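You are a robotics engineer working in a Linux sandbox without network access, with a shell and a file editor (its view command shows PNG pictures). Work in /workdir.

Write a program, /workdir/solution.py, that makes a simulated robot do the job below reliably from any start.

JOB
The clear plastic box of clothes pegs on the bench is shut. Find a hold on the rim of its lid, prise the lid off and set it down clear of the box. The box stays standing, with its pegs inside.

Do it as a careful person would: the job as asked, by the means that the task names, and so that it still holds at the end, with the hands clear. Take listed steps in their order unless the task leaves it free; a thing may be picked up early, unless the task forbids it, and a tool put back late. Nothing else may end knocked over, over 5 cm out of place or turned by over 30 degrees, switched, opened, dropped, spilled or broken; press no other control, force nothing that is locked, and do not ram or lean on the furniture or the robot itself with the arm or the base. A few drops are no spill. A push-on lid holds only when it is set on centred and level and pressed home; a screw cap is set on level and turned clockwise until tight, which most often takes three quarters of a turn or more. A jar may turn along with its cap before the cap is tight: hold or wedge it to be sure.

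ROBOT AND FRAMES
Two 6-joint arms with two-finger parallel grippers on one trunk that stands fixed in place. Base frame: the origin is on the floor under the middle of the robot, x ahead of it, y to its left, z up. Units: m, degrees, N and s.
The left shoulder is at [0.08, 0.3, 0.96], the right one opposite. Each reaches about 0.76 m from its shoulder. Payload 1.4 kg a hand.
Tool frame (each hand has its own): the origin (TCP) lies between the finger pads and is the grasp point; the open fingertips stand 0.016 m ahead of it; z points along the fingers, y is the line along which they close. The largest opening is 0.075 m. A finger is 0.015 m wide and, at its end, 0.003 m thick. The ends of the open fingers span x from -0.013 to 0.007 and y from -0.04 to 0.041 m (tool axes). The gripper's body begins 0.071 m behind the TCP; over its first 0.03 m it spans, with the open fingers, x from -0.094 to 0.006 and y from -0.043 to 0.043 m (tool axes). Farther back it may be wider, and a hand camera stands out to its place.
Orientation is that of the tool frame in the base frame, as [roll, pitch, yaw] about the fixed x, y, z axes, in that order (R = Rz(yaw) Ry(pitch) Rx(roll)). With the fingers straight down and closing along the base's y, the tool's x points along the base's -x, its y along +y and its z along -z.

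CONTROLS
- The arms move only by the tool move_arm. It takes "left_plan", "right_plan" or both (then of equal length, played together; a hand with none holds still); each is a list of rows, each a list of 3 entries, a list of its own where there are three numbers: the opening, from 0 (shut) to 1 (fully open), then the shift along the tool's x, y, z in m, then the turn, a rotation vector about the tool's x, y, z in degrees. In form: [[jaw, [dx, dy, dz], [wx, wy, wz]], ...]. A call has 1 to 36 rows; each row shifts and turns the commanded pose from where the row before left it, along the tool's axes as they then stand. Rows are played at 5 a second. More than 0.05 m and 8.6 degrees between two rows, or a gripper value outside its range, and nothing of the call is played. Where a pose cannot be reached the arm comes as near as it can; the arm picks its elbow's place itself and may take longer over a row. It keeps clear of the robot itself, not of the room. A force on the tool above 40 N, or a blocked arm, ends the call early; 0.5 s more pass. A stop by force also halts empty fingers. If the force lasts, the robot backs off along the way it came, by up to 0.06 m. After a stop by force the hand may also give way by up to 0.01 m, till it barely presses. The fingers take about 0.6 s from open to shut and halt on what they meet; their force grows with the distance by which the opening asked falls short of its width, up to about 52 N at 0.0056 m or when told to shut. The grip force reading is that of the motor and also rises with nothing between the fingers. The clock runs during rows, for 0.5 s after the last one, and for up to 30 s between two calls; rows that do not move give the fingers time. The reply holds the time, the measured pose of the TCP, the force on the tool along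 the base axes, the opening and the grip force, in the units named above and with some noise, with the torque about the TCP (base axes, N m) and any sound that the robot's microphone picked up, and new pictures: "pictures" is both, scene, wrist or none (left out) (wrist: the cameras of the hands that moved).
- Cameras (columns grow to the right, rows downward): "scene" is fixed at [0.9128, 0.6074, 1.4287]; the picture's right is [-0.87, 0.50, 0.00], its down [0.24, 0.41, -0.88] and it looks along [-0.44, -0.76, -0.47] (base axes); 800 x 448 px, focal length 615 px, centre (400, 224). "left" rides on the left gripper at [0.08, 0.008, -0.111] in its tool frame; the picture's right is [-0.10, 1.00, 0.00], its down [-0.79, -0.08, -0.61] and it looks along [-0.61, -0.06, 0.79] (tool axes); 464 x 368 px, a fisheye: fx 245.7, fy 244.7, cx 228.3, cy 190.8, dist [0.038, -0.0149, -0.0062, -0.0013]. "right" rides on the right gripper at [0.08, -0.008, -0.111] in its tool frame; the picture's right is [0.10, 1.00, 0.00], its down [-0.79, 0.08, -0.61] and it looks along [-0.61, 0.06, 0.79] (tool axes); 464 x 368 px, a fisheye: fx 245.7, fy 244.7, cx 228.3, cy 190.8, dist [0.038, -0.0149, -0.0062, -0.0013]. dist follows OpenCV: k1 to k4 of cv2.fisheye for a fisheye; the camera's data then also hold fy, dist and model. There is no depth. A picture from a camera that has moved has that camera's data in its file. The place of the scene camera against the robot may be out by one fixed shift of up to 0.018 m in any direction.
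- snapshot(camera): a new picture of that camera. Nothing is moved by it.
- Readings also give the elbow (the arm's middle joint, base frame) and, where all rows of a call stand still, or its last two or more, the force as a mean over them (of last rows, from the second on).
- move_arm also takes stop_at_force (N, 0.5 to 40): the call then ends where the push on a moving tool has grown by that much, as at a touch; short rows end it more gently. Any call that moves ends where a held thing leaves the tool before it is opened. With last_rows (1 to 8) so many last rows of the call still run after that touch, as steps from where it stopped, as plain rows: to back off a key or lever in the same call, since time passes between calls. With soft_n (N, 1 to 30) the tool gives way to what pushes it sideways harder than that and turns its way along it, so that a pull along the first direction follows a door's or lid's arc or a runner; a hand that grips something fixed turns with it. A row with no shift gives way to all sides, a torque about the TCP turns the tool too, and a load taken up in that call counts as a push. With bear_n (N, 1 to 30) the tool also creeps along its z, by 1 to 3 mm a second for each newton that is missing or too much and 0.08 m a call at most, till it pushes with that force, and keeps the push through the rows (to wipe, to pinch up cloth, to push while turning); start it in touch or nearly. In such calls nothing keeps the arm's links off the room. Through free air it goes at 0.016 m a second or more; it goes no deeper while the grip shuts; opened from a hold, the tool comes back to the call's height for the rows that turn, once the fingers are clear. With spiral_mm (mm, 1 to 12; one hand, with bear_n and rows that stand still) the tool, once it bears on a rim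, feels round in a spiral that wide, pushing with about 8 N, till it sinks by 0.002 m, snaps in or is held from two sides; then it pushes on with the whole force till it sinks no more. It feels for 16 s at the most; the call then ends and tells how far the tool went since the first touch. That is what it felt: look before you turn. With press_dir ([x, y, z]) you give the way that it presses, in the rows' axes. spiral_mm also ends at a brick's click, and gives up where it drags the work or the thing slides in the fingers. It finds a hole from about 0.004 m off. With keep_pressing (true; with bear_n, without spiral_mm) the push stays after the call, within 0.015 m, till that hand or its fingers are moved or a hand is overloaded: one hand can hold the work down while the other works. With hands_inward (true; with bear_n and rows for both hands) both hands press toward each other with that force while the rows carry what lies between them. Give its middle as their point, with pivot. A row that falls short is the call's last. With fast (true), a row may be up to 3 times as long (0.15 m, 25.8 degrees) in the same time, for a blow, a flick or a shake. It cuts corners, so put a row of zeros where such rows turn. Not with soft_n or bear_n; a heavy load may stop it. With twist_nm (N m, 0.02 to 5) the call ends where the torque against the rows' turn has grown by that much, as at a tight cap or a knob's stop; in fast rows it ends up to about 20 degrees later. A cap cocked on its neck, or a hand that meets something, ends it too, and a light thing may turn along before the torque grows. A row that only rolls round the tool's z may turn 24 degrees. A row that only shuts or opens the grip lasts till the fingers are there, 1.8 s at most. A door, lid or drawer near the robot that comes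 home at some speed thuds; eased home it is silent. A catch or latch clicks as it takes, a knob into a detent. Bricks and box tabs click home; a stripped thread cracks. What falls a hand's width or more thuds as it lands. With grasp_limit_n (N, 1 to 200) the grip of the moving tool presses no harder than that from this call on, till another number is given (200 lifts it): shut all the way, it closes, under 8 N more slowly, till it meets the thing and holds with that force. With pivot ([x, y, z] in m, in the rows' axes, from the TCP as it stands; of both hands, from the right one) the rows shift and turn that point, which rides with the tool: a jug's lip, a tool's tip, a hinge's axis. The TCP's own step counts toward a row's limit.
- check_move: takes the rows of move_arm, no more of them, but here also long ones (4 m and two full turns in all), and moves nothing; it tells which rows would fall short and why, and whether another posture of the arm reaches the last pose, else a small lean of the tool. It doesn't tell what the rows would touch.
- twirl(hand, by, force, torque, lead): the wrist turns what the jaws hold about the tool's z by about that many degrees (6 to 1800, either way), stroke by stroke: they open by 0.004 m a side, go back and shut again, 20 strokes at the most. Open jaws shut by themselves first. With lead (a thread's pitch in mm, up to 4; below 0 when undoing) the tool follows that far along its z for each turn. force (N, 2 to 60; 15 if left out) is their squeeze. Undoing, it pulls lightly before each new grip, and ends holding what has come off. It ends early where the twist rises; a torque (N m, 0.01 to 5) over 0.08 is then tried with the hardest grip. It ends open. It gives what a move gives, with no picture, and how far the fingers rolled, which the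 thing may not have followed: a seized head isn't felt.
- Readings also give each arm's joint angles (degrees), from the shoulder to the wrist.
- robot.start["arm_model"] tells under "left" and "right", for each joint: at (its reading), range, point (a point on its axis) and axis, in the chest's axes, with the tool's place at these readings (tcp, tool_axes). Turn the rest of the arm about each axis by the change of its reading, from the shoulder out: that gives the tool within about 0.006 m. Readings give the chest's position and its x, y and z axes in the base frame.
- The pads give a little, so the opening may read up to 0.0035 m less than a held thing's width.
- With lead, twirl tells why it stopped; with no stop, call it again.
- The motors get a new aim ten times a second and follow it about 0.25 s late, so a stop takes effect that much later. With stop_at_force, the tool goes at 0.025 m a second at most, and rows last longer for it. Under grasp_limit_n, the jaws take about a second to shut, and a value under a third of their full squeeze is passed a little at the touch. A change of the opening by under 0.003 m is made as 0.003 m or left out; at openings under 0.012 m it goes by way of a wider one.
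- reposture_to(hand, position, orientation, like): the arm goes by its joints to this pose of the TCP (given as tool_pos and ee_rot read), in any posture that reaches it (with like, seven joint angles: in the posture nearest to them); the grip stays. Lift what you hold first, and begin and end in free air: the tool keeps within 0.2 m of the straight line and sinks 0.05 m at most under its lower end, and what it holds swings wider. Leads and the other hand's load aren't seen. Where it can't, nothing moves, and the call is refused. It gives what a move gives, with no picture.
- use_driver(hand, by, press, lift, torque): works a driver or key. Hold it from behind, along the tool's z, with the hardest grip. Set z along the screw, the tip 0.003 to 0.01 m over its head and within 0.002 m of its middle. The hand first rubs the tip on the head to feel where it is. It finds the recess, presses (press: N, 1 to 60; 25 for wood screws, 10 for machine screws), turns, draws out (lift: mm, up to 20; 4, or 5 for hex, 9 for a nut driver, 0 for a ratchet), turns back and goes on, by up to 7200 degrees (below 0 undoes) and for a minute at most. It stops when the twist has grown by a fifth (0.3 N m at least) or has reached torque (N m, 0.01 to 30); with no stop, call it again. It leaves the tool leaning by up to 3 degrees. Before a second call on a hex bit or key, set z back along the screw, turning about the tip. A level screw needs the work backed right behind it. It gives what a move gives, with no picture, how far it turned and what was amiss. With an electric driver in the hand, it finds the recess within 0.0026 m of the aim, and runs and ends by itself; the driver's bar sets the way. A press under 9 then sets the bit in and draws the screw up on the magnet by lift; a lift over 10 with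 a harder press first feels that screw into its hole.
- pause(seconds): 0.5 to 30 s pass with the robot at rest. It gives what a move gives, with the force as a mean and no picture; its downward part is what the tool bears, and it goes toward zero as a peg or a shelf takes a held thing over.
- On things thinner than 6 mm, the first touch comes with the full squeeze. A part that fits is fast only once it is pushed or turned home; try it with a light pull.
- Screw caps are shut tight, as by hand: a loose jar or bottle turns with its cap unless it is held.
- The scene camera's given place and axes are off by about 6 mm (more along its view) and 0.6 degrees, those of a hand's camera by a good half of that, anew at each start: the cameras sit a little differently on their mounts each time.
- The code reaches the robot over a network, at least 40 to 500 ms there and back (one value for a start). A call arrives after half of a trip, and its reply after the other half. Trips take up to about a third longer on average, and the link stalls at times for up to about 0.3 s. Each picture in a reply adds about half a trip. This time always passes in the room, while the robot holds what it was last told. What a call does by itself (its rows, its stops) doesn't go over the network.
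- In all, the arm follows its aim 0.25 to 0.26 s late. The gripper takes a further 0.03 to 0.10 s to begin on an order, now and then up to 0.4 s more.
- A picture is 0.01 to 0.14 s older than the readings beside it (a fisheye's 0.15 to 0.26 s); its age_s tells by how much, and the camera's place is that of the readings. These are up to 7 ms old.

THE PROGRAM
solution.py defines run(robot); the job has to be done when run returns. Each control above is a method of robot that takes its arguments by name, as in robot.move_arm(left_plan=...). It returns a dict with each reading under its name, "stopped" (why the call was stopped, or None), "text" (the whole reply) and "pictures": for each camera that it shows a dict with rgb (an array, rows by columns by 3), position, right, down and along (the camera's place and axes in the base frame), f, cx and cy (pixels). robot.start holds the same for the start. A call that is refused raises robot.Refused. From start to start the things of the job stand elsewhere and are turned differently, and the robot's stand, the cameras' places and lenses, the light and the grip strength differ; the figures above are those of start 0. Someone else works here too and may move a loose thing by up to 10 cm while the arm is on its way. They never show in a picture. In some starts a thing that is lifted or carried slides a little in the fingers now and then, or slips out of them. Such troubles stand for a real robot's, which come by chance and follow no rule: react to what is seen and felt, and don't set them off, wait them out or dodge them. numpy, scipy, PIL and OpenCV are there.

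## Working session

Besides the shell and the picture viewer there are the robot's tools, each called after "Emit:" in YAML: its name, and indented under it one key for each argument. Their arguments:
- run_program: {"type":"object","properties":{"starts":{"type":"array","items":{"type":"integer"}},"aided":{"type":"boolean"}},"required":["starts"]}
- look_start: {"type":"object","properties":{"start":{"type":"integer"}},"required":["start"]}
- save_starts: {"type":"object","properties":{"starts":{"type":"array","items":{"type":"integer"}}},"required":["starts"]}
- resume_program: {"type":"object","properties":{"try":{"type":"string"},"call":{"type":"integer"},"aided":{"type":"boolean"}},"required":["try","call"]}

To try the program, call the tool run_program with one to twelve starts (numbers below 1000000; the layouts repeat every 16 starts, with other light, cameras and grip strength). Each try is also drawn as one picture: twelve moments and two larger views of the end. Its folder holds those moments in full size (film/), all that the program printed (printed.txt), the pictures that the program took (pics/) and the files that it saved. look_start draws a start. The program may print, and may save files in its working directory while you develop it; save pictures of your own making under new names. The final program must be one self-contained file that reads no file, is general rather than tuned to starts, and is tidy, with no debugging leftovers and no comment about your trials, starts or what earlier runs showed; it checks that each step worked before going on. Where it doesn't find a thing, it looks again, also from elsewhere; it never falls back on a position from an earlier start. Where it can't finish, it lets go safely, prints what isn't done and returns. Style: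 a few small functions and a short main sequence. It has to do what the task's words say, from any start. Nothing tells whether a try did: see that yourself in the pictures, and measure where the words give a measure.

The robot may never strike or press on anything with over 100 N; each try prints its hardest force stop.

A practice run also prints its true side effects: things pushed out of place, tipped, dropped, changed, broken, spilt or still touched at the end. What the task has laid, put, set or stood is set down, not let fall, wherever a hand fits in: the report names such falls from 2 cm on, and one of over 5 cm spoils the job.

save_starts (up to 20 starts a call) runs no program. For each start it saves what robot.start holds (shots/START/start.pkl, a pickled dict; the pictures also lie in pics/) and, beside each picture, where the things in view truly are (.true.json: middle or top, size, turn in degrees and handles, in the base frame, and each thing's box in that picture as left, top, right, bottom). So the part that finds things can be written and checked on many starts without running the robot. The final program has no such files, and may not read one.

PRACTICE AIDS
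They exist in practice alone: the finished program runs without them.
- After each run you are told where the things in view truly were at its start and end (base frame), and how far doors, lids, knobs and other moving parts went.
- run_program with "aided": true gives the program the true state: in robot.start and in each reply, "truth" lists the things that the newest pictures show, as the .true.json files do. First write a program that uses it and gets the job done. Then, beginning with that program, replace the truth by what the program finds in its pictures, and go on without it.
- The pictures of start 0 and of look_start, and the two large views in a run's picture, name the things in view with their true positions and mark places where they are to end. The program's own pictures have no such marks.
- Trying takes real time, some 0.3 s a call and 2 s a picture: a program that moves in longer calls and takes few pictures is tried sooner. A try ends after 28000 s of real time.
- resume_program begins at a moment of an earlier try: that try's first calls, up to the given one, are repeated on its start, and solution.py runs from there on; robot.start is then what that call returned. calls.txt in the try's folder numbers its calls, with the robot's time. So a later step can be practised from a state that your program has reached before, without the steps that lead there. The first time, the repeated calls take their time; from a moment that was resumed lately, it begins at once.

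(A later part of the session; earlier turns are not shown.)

Emit:
run_program:
  starts: [50000,50001,50002,50003,50004,50005,50006,50007]

```text
start 50000: the program ran to its end; ended at 71 s after 40 calls; force stops 0; side effects: none; picture: runs/050_start50000/film.png
truly, at the start (base frame, m): storage box middle [0.609, -0.072, 0.897], turned 122.0 degrees; peg jaw middle [0.591, -0.144, 0.844], turned to -0.0 degrees (shut 0.0, open 14.0); clothes peg middle [0.591, -0.137, 0.844], turned -145.0 degrees; peg jaw middle [0.583, -0.12, 0.844], turned to -0.0 degrees (shut 0.0, open 14.0); clothes peg middle [0.584, -0.113, 0.844], turned -147.0 degrees; peg jaw middle [0.568, -0.101, 0.844], turned to -0.0 degrees (shut 0.0, open 14.0); clothes peg middle [0.569, -0.094, 0.844], turned -149.0 degrees; peg jaw middle [0.552, -0.082, 0.844], turned to -0.0 degrees (shut 0.0, open 14.0); clothes peg middle [0.554, -0.075, 0.844], turned -151.0 degrees; peg jaw middle [0.545, -0.059, 0.844], turned to -0.0 degrees (shut 0.0, open 14.0); clothes peg middle [0.546, -0.052, 0.844], turned -153.0 degrees; storage box lid middle [0.609, -0.072, 0.96], turned 122.0 degrees; peg jaw middle [0.674, -0.092, 0.844], turned to -0.0 degrees (shut 0.0, open 14.0); peg jaw middle [0.659, -0.074, 0.844], turned to -0.0 degrees (shut 0.0, open 14.0); clothes peg middle [0.675, -0.086, 0.844], turned -152.0 degrees; clothes peg middle [0.66, -0.067, 0.844], turned -145.0 degrees
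truly, at the end (base frame, m): storage box middle [0.608, -0.088, 0.897], turned 109.0 degrees; storage box lid middle [0.59, 0.278, 0.842], turned -174.0 degrees; peg jaw middle [0.575, -0.154, 0.844], turned to -0.0 degrees (shut 0.0, open 14.0); clothes peg middle [0.577, -0.147, 0.844], turned -157.0 degrees; peg jaw middle [0.572, -0.129, 0.844], turned to -0.0 degrees (shut 0.0, open 14.0); clothes peg middle [0.574, -0.122, 0.844], turned -159.0 degrees; peg jaw middle [0.561, -0.105, 0.844], turned to -0.0 degrees (shut 0.0, open 14.0); clothes peg middle [0.563, -0.098, 0.844], turned -161.0 degrees; peg jaw middle [0.55, -0.084, 0.844], turned to -0.0 degrees (shut 0.0, open 14.0); clothes peg middle [0.553, -0.077, 0.844], turned -163.0 degrees; peg jaw middle [0.548, -0.059, 0.844], turned to -0.0 degrees (shut 0.0, open 14.0); clothes peg middle [0.551, -0.053, 0.844], turned -166.0 degrees; peg jaw middle [0.667, -0.12, 0.844], turned to -0.0 degrees (shut 0.0, open 14.0); clothes peg middle [0.67, -0.114, 0.844], turned -164.0 degrees
truly, parts that move: peg jaw turns from 0 (shut) to 14 (open) degrees: -0 at the start, -0 to -0 on the way, -0 at the end; peg jaw turns from 0 (shut) to 14 (open) degrees: -0 at the start, -0 to -0 on the way, -0 at the end; peg jaw turns from 0 (shut) to 14 (open) degrees: -0 at the start, -0 to -0 on the way, -0 at the end; peg jaw turns from 0 (shut) to 14 (open) degrees: -0 at the start, -0 to -0 on the way, -0 at the end; peg jaw turns from 0 (shut) to 14 (open) degrees: -0 at the start, -0 to -0 on the way, -0 at the end; peg jaw turns from 0 (shut) to 14 (open) degrees: -0 at the start, -0 to -0 on the way, -0 at the end; peg jaw turns from 0 (shut) to 14 (open) degrees: -0 at the start, -0 to -0 on the way, -0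 at the end; peg jaw turns from 0 (shut) to 14 (open) degrees: -0 at the start, -0 to -0 on the way, -0 at the end
Done: the lid lies on the bench, clear of the box.

start 50001: the program ran to its end; ended at 72 s after 38 calls; force stops 0; side effects: none; picture: runs/050_start50001/film.png
truly, at the start (base frame, m): storage box middle [0.616, 0.006, 0.897], turned -15.0 degrees; peg jaw middle [0.58, 0.071, 0.844], turned to -0.0 degrees (shut 0.0, open 14.0); clothes peg middle [0.585, 0.065, 0.844], turned 78.0 degrees; peg jaw middle [0.602, 0.059, 0.844], turned to -0.0 degrees (shut 0.0, open 14.0); peg jaw middle [0.555, -0.023, 0.844], turned to -0.0 degrees (shut 0.0, open 14.0); clothes peg middle [0.606, 0.053, 0.844], turned 76.0 degrees; clothes peg middle [0.558, -0.029, 0.844], turned 72.0 degrees; peg jaw middle [0.578, -0.027, 0.844], turned to -0.0 degrees (shut 0.0, open 14.0); clothes peg middle [0.583, -0.033, 0.844], turned 78.0 degrees; peg jaw middle [0.626, 0.055, 0.844], turned to -0.0 degrees (shut 0.0, open 14.0); clothes peg middle [0.63, 0.05, 0.844], turned 74.0 degrees; peg jaw middle [0.602, -0.03, 0.844], turned to -0.0 degrees (shut 0.0, open 14.0); clothes peg middle [0.607, -0.036, 0.844], turned 76.0 degrees; peg jaw middle [0.624, -0.042, 0.844], turned to -0.0 degrees (shut 0.0, open 14.0); clothes peg middle [0.628, -0.048, 0.844], turned 74.0 degrees; peg jaw middle [0.65, 0.052, 0.844], turned to -0.0 degrees (shut 0.0, open 14.0)
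truly, at the end (base frame, m): storage box middle [0.617, 0.002, 0.897], turned -10.0 degrees; storage box lid middle [0.672, -0.337, 0.842], turned -90.0 degrees; peg jaw middle [0.577, 0.064, 0.844], turned to -0.0 degrees (shut 0.0, open 14.0); clothes peg middle [0.581, 0.059, 0.844], turned 83.0 degrees; peg jaw middle [0.599, 0.054, 0.844], turned to -0.0 degrees (shut 0.0, open 14.0); clothes peg middle [0.604, 0.049, 0.844], turned 81.0 degrees; peg jaw middle [0.559, -0.033, 0.844], turned to -0.0 degrees (shut 0.0, open 14.0); clothes peg middle [0.564, -0.039, 0.844], turned 77.0 degrees
truly, parts that move: peg jaw turns from 0 (shut) to 14 (open) degrees: -0 at the start, -0 to -0 on the way, -0 at the end; peg jaw turns from 0 (shut) to 14 (open) degrees: -0 at the start, -0 to -0 on the way, -0 at the end; peg jaw turns from 0 (shut) to 14 (open) degrees: -0 at the start, -0 to -0 on the way, -0 at the end; peg jaw turns from 0 (shut) to 14 (open) degrees: -0 at the start, -0 to -0 on the way, -0 at the end; peg jaw turns from 0 (shut) to 14 (open) degrees: -0 at the start, -0 to -0 on the way, -0 at the end; peg jaw turns from 0 (shut) to 14 (open) degrees: -0 at the start, -0 to -0 on the way, -0 at the end; peg jaw turns from 0 (shut) to 14 (open) degrees: -0 at the start, -0 to -0 on the way, -0 at the end; peg jaw turns from 0 (shut) to 14 (open) degrees: -0 at the start, -0 to -0 on the way, -0 at the end
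Done: the lid lies on the bench, clear of the box.

start 50002: the program ran to its end; ended at 67 s after 36 calls; force stops 0; side effects: none; picture: runs/050_start50002/film.png
truly, at the start (base frame, m): storage box middle [0.59, 0.149, 0.897], turned 104.0 degrees; clothes peg middle [0.537, 0.188, 0.844], turned -171.0 degrees; peg jaw middle [0.533, 0.181, 0.844], turned to -0.0 degrees (shut 0.0, open 14.0); clothes peg middle [0.536, 0.163, 0.844], turned -169.0 degrees; peg jaw middle [0.533, 0.157, 0.844], turned to -0.0 degrees (shut 0.0, open 14.0); clothes peg middle [0.545, 0.14, 0.844], turned -167.0 degrees; peg jaw middle [0.542, 0.134, 0.844], turned to -0.0 degrees (shut 0.0, open 14.0); clothes peg middle [0.554, 0.118, 0.844], turned -165.0 degrees; clothes peg middle [0.623, 0.209, 0.844], turned -169.0 degrees; peg jaw middle [0.619, 0.203, 0.844], turned to -0.0 degrees (shut 0.0, open 14.0); peg jaw middle [0.551, 0.111, 0.844], turned to -0.0 degrees (shut 0.0, open 14.0); storage box lid middle [0.59, 0.149, 0.96], turned 104.0 degrees; clothes peg middle [0.553, 0.093, 0.844], turned -163.0 degrees; clothes peg middle [0.632, 0.186, 0.844], turned -167.0 degrees; peg jaw middle [0.628, 0.18, 0.844], turned to -0.0 degrees (shut 0.0, open 14.0); peg jaw middle [0.551, 0.086, 0.844], turned to -0.0 degrees (shut 0.0, open 14.0)
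truly, at the end (base frame, m): storage box middle [0.587, 0.149, 0.897], turned 106.0 degrees; clothes peg middle [0.532, 0.187, 0.844], turned -169.0 degrees; peg jaw middle [0.528, 0.181, 0.844], turned to -0.0 degrees (shut 0.0, open 14.0); clothes peg middle [0.533, 0.162, 0.844], turned -167.0 degrees; peg jaw middle [0.53, 0.156, 0.844], turned to -0.0 degrees (shut 0.0, open 14.0); clothes peg middle [0.542, 0.14, 0.844], turned -164.0 degrees; peg jaw middle [0.539, 0.133, 0.844], turned to -0.0 degrees (shut 0.0, open 14.0); clothes peg middle [0.618, 0.212, 0.844], turned -166.0 degrees; peg jaw middle [0.615, 0.206, 0.844], turned to -0.0 degrees (shut 0.0, open 14.0); clothes peg middle [0.552, 0.117, 0.844], turned -163.0 degrees; peg jaw middle [0.549, 0.11, 0.844], turned to -0.0 degrees (shut 0.0, open 14.0); clothes peg middle [0.628, 0.189, 0.844], turned -165.0 degrees; peg jaw middle [0.625, 0.182, 0.844], turned to -0.0 degrees (shut 0.0, open 14.0); clothes peg middle [0.628, 0.165, 0.844], turned -162.0 degrees; clothes peg middle [0.553, 0.091, 0.844], turned -161.0 degrees; peg jaw middle [0.626, 0.158, 0.844], turned to -0.0 degrees (shut 0.0, open 14.0)
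truly, parts that move: peg jaw turns from 0 (shut) to 14 (open) degrees: -0 at the start, -0 to -0 on the way, -0 at the end; peg jaw turns from 0 (shut) to 14 (open) degrees: -0 at the start, -0 to -0 on the way, -0 at the end; peg jaw turns from 0 (shut) to 14 (open) degrees: -0 at the start, -0 to -0 on the way, -0 at the end; peg jaw turns from 0 (shut) to 14 (open) degrees: -0 at the start, -0 to -0 on the way, -0 at the end; peg jaw turns from 0 (shut) to 14 (open) degrees: -0 at the start, -0 to -0 on the way, -0 at the end; peg jaw turns from 0 (shut) to 14 (open) degrees: -0 at the start, -0 to -0 on the way, -0 at the end; peg jaw turns from 0 (shut) to 14 (open) degrees: -0 at the start, -0 to -0 on the way, -0 at the end; peg jaw turns from 0 (shut) to 14 (open) degrees: -0 at the start, -0 to -0 on the way, -0 at the end
Done: the lid lies on the bench, clear of the box.

start 50003: the program ran to its end; ended at 65 s after 39 calls; force stops 0; side effects: none; picture: runs/050_start50003/film.png
truly, at the start (base frame, m): storage box middle [0.564, -0.076, 0.897], turned -11.0 degrees; peg jaw middle [0.505, -0.109, 0.844], turned to -0.0 degrees (shut 0.0, open 14.0); clothes peg middle [0.509, -0.115, 0.844], turned 75.0 degrees; peg jaw middle [0.528, -0.112, 0.844], turned to -0.0 degrees (shut 0.0, open 14.0); clothes peg middle [0.533, -0.117, 0.844], turned 82.0 degrees; peg jaw middle [0.553, -0.113, 0.844], turned to -0.0 degrees (shut 0.0, open 14.0); clothes peg middle [0.557, -0.119, 0.844], turned 80.0 degrees; peg jaw middle [0.575, -0.124, 0.844], turned to -0.0 degrees (shut 0.0, open 14.0); clothes peg middle [0.58, -0.129, 0.844], turned 78.0 degrees; peg jaw middle [0.6, -0.125, 0.844], turned to -0.0 degrees (shut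 0.0, open 14.0); clothes peg middle [0.604, -0.131, 0.844], turned 76.0 degrees; storage box lid middle [0.564, -0.076, 0.96], turned -11.0 degrees; peg jaw middle [0.524, -0.014, 0.844], turned to -0.0 degrees (shut 0.0, open 14.0); peg jaw middle [0.547, -0.024, 0.844], turned to -0.0 degrees (shut 0.0, open 14.0); clothes peg middle [0.529, -0.019, 0.844], turned 82.0 degrees; clothes peg middle [0.551, -0.03, 0.844], turned 80.0 degrees
truly, at the end (base frame, m): storage box middle [0.555, -0.077, 0.897], turned -7.0 degrees; peg jaw middle [0.499, -0.115, 0.844], turned to -0.0 degrees (shut 0.0, open 14.0); clothes peg middle [0.503, -0.12, 0.844], turned 80.0 degrees; peg jaw middle [0.523, -0.115, 0.844], turned to -0.0 degrees (shut 0.0, open 14.0); clothes peg middle [0.528, -0.12, 0.844], turned 87.0 degrees; peg jaw middle [0.547, -0.115, 0.844], turned to -0.0 degrees (shut 0.0, open 14.0); clothes peg middle [0.552, -0.12, 0.844], turned 85.0 degrees; storage box lid middle [0.651, -0.385, 0.842], turned -76.0 degrees; peg jaw middle [0.571, -0.124, 0.844], turned to -0.0 degrees (shut 0.0, open 14.0); clothes peg middle [0.576, -0.129, 0.844], turned 83.0 degrees; peg jaw middle [0.596, -0.124, 0.844], turned to -0.0 degrees (shut 0.0, open 14.0); clothes peg middle [0.6, -0.129, 0.844], turned 81.0 degrees; peg jaw middle [0.511, -0.018, 0.844], turned to -0.0 degrees (shut 0.0, open 14.0); peg jaw middle [0.534, -0.027, 0.844], turned to -0.0 degrees (shut 0.0, open 14.0); clothes peg middle [0.516, -0.023, 0.844], turned 86.0 degrees; clothes peg middle [0.539, -0.032, 0.844], turned 84.0 degrees
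truly, parts that move: peg jaw turns from 0 (shut) to 14 (open) degrees: -0 at the start, -0 to -0 on the way, -0 at the end; peg jaw turns from 0 (shut) to 14 (open) degrees: -0 at the start, -0 to -0 on the way, -0 at the end; peg jaw turns from 0 (shut) to 14 (open) degrees: -0 at the start, -0 to -0 on the way, -0 at the end; peg jaw turns from 0 (shut) to 14 (open) degrees: -0 at the start, -0 to -0 on the way, -0 at the end; peg jaw turns from 0 (shut) to 14 (open) degrees: -0 at the start, -0 to -0 on the way, -0 at the end; peg jaw turns from 0 (shut) to 14 (open) degrees: -0 at the start, -0 to -0 on the way, -0 at the end; peg jaw turns from 0 (shut) to 14 (open) degrees: -0 at the start, -0 to -0 on the way, -0 at the end; peg jaw turns from 0 (shut) to 14 (open) degrees: -0 at the start, -0 to -0 on the way, -0 at the end
Done: the lid lies on the bench, clear of the box.

start 50004: the program ran to its end; ended at 67 s after 40 calls; force stops 0; side effects: none; picture: runs/050_start50004/film.png
truly, at the start (base frame, m): storage box middle [0.586, -0.089, 0.897], turned 112.0 degrees; peg jaw middle [0.556, -0.157, 0.844], turned to -0.0 degrees (shut 0.0, open 14.0); clothes peg middle [0.558, -0.15, 0.844], turned -155.0 degrees; peg jaw middle [0.552, -0.132, 0.844], turned to -0.0 degrees (shut 0.0, open 14.0); clothes peg middle [0.554, -0.125, 0.844], turned -157.0 degrees; peg jaw middle [0.54, -0.111, 0.844], turned to -0.0 degrees (shut 0.0, open 14.0); clothes peg middle [0.543, -0.104, 0.844], turned -159.0 degrees; peg jaw middle [0.528, -0.09, 0.844], turned to -0.0 degrees (shut 0.0, open 14.0); clothes peg middle [0.531, -0.083, 0.844], turned -161.0 degrees; peg jaw middle [0.525, -0.065, 0.844], turned to -0.0 degrees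 (shut 0.0, open 14.0); clothes peg middle [0.528, -0.058, 0.844], turned -163.0 degrees; storage box lid middle [0.586, -0.089, 0.96], turned 112.0 degrees; peg jaw middle [0.646, -0.12, 0.844], turned to -0.0 degrees (shut 0.0, open 14.0); clothes peg middle [0.649, -0.113, 0.844], turned -161.0 degrees; peg jaw middle [0.635, -0.099, 0.844], turned to -0.0 degrees (shut 0.0, open 14.0); clothes peg middle [0.637, -0.092, 0.844], turned -154.0 degrees
truly, at the end (base frame, m): storage box middle [0.589, -0.097, 0.897], turned 104.0 degrees; storage box lid middle [0.584, 0.265, 0.842], turned -176.0 degrees; peg jaw middle [0.549, -0.16, 0.844], turned to -0.0 degrees (shut 0.0, open 14.0); clothes peg middle [0.552, -0.154, 0.844], turned -163.0 degrees; peg jaw middle [0.549, -0.135, 0.844], turned to -0.0 degrees (shut 0.0, open 14.0); clothes peg middle [0.552, -0.129, 0.844], turned -165.0 degrees; peg jaw middle [0.54, -0.113, 0.844], turned to -0.0 degrees (shut 0.0, open 14.0); clothes peg middle [0.543, -0.106, 0.844], turned -167.0 degrees; peg jaw middle [0.531, -0.09, 0.844], turned to -0.0 degrees (shut 0.0, open 14.0); clothes peg middle [0.534, -0.084, 0.844], turned -169.0 degrees; peg jaw middle [0.531, -0.064, 0.844], turned to -0.0 degrees (shut 0.0, open 14.0); clothes peg middle [0.534, -0.058, 0.844], turned -172.0 degrees; peg jaw middle [0.644, -0.135, 0.844], turned to -0.0 degrees (shut 0.0, open 14.0); clothes peg middle [0.647, -0.128, 0.844], turned -170.0 degrees; peg jaw middle [0.636, -0.113, 0.844], turned to -0.0 degrees (shut 0.0, open 14.0); clothes peg middle [0.638, -0.106, 0.844], turned -163.0 degrees
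truly, parts that move: peg jaw turns from 0 (shut) to 14 (open) degrees: -0 at the start, -0 to -0 on the way, -0 at the end; peg jaw turns from 0 (shut) to 14 (open) degrees: -0 at the start, -0 to -0 on the way, -0 at the end; peg jaw turns from 0 (shut) to 14 (open) degrees: -0 at the start, -0 to -0 on the way, -0 at the end; peg jaw turns from 0 (shut) to 14 (open) degrees: -0 at the start, -0 to -0 on the way, -0 at the end; peg jaw turns from 0 (shut) to 14 (open) degrees: -0 at the start, -0 to -0 on the way, -0 at the end; peg jaw turns from 0 (shut) to 14 (open) degrees: -0 at the start, -0 to -0 on the way, -0 at the end; peg jaw turns from 0 (shut) to 14 (open) degrees: -0 at the start, -0 to -0 on the way, -0 at the end; peg jaw turns from 0 (shut) to 14 (open) degrees: -0 at the start, -0 to -0 on the way, -0 at the end
Done: the lid lies on the bench, clear of the box.

start 50005: the program ran to its end; ended at 83 s after 41 calls; force stops 0; side effects: none; picture: runs/050_start50005/film.png
truly, at the start (base frame, m): storage box middle [0.583, -0.004, 0.897], turned -119.0 degrees; peg jaw middle [0.57, 0.063, 0.844], turned to -0.0 degrees (shut 0.0, open 14.0); clothes peg middle [0.563, 0.06, 0.844], turned -33.0 degrees; clothes peg middle [0.518, -0.025, 0.844], turned -32.0 degrees; clothes peg middle [0.596, -0.069, 0.844], turned -34.0 degrees; peg jaw middle [0.56, 0.041, 0.844], turned to -0.0 degrees (shut 0.0, open 14.0); peg jaw middle [0.525, -0.023, 0.844], turned to -0.0 degrees (shut 0.0, open 14.0); clothes peg middle [0.554, 0.038, 0.844], turned -26.0 degrees; peg jaw middle [0.602, -0.067, 0.844], turned to -0.0 degrees (shut 0.0, open 14.0); peg jaw middle [0.551, 0.018, 0.844], turned to -0.0 degrees (shut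 0.0, open 14.0); clothes peg middle [0.527, -0.002, 0.844], turned -30.0 degrees; clothes peg middle [0.544, 0.015, 0.844], turned -28.0 degrees; clothes peg middle [0.613, -0.051, 0.844], turned -32.0 degrees; peg jaw middle [0.534, 0.0, 0.844], turned to -0.0 degrees (shut 0.0, open 14.0); peg jaw middle [0.619, -0.049, 0.844], turned to -0.0 degrees (shut 0.0, open 14.0); clothes peg middle [0.622, -0.028, 0.844], turned -30.0 degrees
truly, at the end (base frame, m): storage box middle [0.58, 0.013, 0.897], turned -102.0 degrees; storage box lid middle [0.637, -0.312, 0.842], turned -117.0 degrees; peg jaw middle [0.547, 0.072, 0.844], turned to -0.0 degrees (shut 0.0, open 14.0); clothes peg middle [0.541, 0.068, 0.844], turned -16.0 degrees; peg jaw middle [0.545, 0.049, 0.844], turned to -0.0 degrees (shut 0.0, open 14.0); clothes peg middle [0.524, -0.027, 0.844], turned -15.0 degrees; clothes peg middle [0.539, 0.044, 0.844], turned -9.0 degrees; peg jaw middle [0.529, -0.023, 0.844], turned to -0.0 degrees (shut 0.0, open 14.0); peg jaw middle [0.542, 0.024, 0.844], turned to -0.0 degrees (shut 0.0, open 14.0); clothes peg middle [0.537, 0.02, 0.844], turned -11.0 degrees
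truly, parts that move: peg jaw turns from 0 (shut) to 14 (open) degrees: -0 at the start, -0 to -0 on the way, -0 at the end; peg jaw turns from 0 (shut) to 14 (open) degrees: -0 at the start, -0 to -0 on the way, -0 at the end; peg jaw turns from 0 (shut) to 14 (open) degrees: -0 at the start, -0 to -0 on the way, -0 at the end; peg jaw turns from 0 (shut) to 14 (open) degrees: -0 at the start, -0 to -0 on the way, -0 at the end; peg jaw turns from 0 (shut) to 14 (open) degrees: -0 at the start, -0 to -0 on the way, -0 at the end; peg jaw turns from 0 (shut) to 14 (open) degrees: -0 at the start, -0 to -0 on the way, -0 at the end; peg jaw turns from 0 (shut) to 14 (open) degrees: -0 at the start, -0 to -0 on the way, -0 at the end; peg jaw turns from 0 (shut) to 14 (open) degrees: -0 at the start, -0 to -0 on the way, -0 at the end
Done: the lid lies on the bench, clear of the box.

start 50006: the program ran to its end; ended at 71 s after 40 calls; force stops 0; side effects: none; picture: runs/050_start50006/film.png
truly, at the start (base frame, m): storage box middle [0.601, -0.016, 0.897], turned -70.0 degrees; clothes peg middle [0.575, -0.079, 0.844], turned 18.0 degrees; peg jaw middle [0.578, -0.073, 0.844], turned to -0.0 degrees (shut 0.0, open 14.0); clothes peg middle [0.564, -0.057, 0.844], turned 20.0 degrees; peg jaw middle [0.566, -0.051, 0.844], turned to -0.0 degrees (shut 0.0, open 14.0); peg jaw middle [0.542, 0.017, 0.844], turned to -0.0 degrees (shut 0.0, open 14.0); clothes peg middle [0.561, -0.033, 0.844], turned 22.0 degrees; clothes peg middle [0.539, 0.01, 0.844], turned 17.0 degrees; peg jaw middle [0.563, -0.026, 0.844], turned to -0.0 degrees (shut 0.0, open 14.0); clothes peg middle [0.55, -0.011, 0.844], turned 24.0 degrees;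 peg jaw middle [0.552, -0.004, 0.844], turned to -0.0 degrees (shut 0.0, open 14.0); peg jaw middle [0.633, 0.051, 0.844], turned to -0.0 degrees (shut 0.0, open 14.0); clothes peg middle [0.631, 0.044, 0.844], turned 23.0 degrees; storage box lid middle [0.601, -0.016, 0.96], turned -70.0 degrees; peg jaw middle [0.636, 0.026, 0.844], turned to -0.0 degrees (shut 0.0, open 14.0); clothes peg middle [0.634, 0.019, 0.844], turned 21.0 degrees
truly, at the end (base frame, m): storage box middle [0.597, -0.02, 0.897], turned -80.0 degrees; storage box lid middle [0.596, 0.325, 0.842], turned -9.0 degrees; clothes peg middle [0.561, -0.079, 0.844], turned 7.0 degrees; peg jaw middle [0.565, -0.073, 0.844], turned to -0.0 degrees (shut 0.0, open 14.0); clothes peg middle [0.554, -0.055, 0.844], turned 9.0 degrees; peg jaw middle [0.557, -0.049, 0.844], turned to -0.0 degrees (shut 0.0, open 14.0); peg jaw middle [0.544, 0.023, 0.844], turned to -0.0 degrees (shut 0.0, open 14.0)
truly, parts that move: peg jaw turns from 0 (shut) to 14 (open) degrees: -0 at the start, -0 to -0 on the way, -0 at the end; peg jaw turns from 0 (shut) to 14 (open) degrees: -0 at the start, -0 to -0 on the way, -0 at the end; peg jaw turns from 0 (shut) to 14 (open) degrees: -0 at the start, -0 to -0 on the way, -0 at the end; peg jaw turns from 0 (shut) to 14 (open) degrees: -0 at the start, -0 to -0 on the way, -0 at the end; peg jaw turns from 0 (shut) to 14 (open) degrees: -0 at the start, -0 to -0 on the way, -0 at the end; peg jaw turns from 0 (shut) to 14 (open) degrees: -0 at the start, -0 to -0 on the way, -0 at the end; peg jaw turns from 0 (shut) to 14 (open) degrees: -0 at the start, -0 to -0 on the way, -0 at the end; peg jaw turns from 0 (shut) to 14 (open) degrees: -0 at the start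, -0 to -0 on the way, -0 at the end
Done: the lid lies on the bench, clear of the box.

start 50007: the program ran to its end; ended at 74 s after 41 calls; force stops 0; side effects: none; picture: runs/050_start50007/film.png
truly, at the start (base frame, m): storage box middle [0.665, -0.1, 0.897], turned -93.0 degrees; clothes peg middle [0.616, -0.148, 0.844], turned -6.0 degrees; peg jaw middle [0.621, -0.143, 0.844], turned to -0.0 degrees (shut 0.0, open 14.0); clothes peg middle [0.614, -0.123, 0.844], turned -4.0 degrees; peg jaw middle [0.619, -0.118, 0.844], turned to -0.0 degrees (shut 0.0, open 14.0); clothes peg middle [0.622, -0.1, 0.844], turned -1.0 degrees; peg jaw middle [0.627, -0.094, 0.844], turned to -0.0 degrees (shut 0.0, open 14.0); clothes peg middle [0.62, -0.075, 0.844], turned 1.0 degrees; peg jaw middle [0.625, -0.07, 0.844], turned to -0.0 degrees (shut 0.0, open 14.0); clothes peg middle [0.618, -0.051, 0.844], turned -6.0 degrees; peg jaw middle [0.624, -0.046, 0.844], turned to -0.0 degrees (shut 0.0, open 14.0); storage box lid middle [0.665, -0.1, 0.96], turned -93.0 degrees; clothes peg middle [0.705, -0.152, 0.844], turned -8.0 degrees; peg jaw middle [0.71, -0.148, 0.844], turned to -0.0 degrees (shut 0.0, open 14.0); clothes peg middle [0.712, -0.129, 0.844], turned -6.0 degrees; peg jaw middle [0.717, -0.124, 0.844], turned to -0.0 degrees (shut 0.0, open 14.0)
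truly, at the end (base frame, m): storage box middle [0.654, -0.107, 0.897], turned -98.0 degrees; clothes peg middle [0.6, -0.152, 0.844], turned -10.0 degrees; peg jaw middle [0.605, -0.147, 0.844], turned to -0.0 degrees (shut 0.0, open 14.0); clothes peg middle [0.6, -0.127, 0.844], turned -9.0 degrees; peg jaw middle [0.606, -0.123, 0.844], turned to -0.0 degrees (shut 0.0, open 14.0); clothes peg middle [0.61, -0.105, 0.844], turned -6.0 degrees; storage box lid middle [0.636, 0.212, 0.842], turned 2.0 degrees; peg jaw middle [0.615, -0.1, 0.844], turned to -0.0 degrees (shut 0.0, open 14.0); clothes peg middle [0.61, -0.079, 0.844], turned -4.0 degrees; peg jaw middle [0.615, -0.074, 0.844], turned to -0.0 degrees (shut 0.0, open 14.0); clothes peg middle [0.61, -0.055, 0.844], turned -11.0 degrees; peg jaw middle [0.616, -0.05, 0.844], turned to -0.0 degrees (shut 0.0, open 14.0)
truly, parts that move: peg jaw turns from 0 (shut) to 14 (open) degrees: -0 at the start, -0 to -0 on the way, -0 at the end; peg jaw turns from 0 (shut) to 14 (open) degrees: -0 at the start, -0 to -0 on the way, -0 at the end; peg jaw turns from 0 (shut) to 14 (open) degrees: -0 at the start, -0 to -0 on the way, -0 at the end; peg jaw turns from 0 (shut) to 14 (open) degrees: -0 at the start, -0 to -0 on the way, -0 at the end; peg jaw turns from 0 (shut) to 14 (open) degrees: -0 at the start, -0 to -0 on the way, -0 at the end; peg jaw turns from 0 (shut) to 14 (open) degrees: -0 at the start, -0 to -0 on the way, -0 at the end; peg jaw turns from 0 (shut) to 14 (open) degrees: -0 at the start, -0 to -0 on the way, -0 at the end; peg jaw turns from 0 (shut) to 14 (open) degrees: -0 at the start, -0 to -0 on the way, -0 at the end
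Done: the lid lies on the bench, clear of the box.
```

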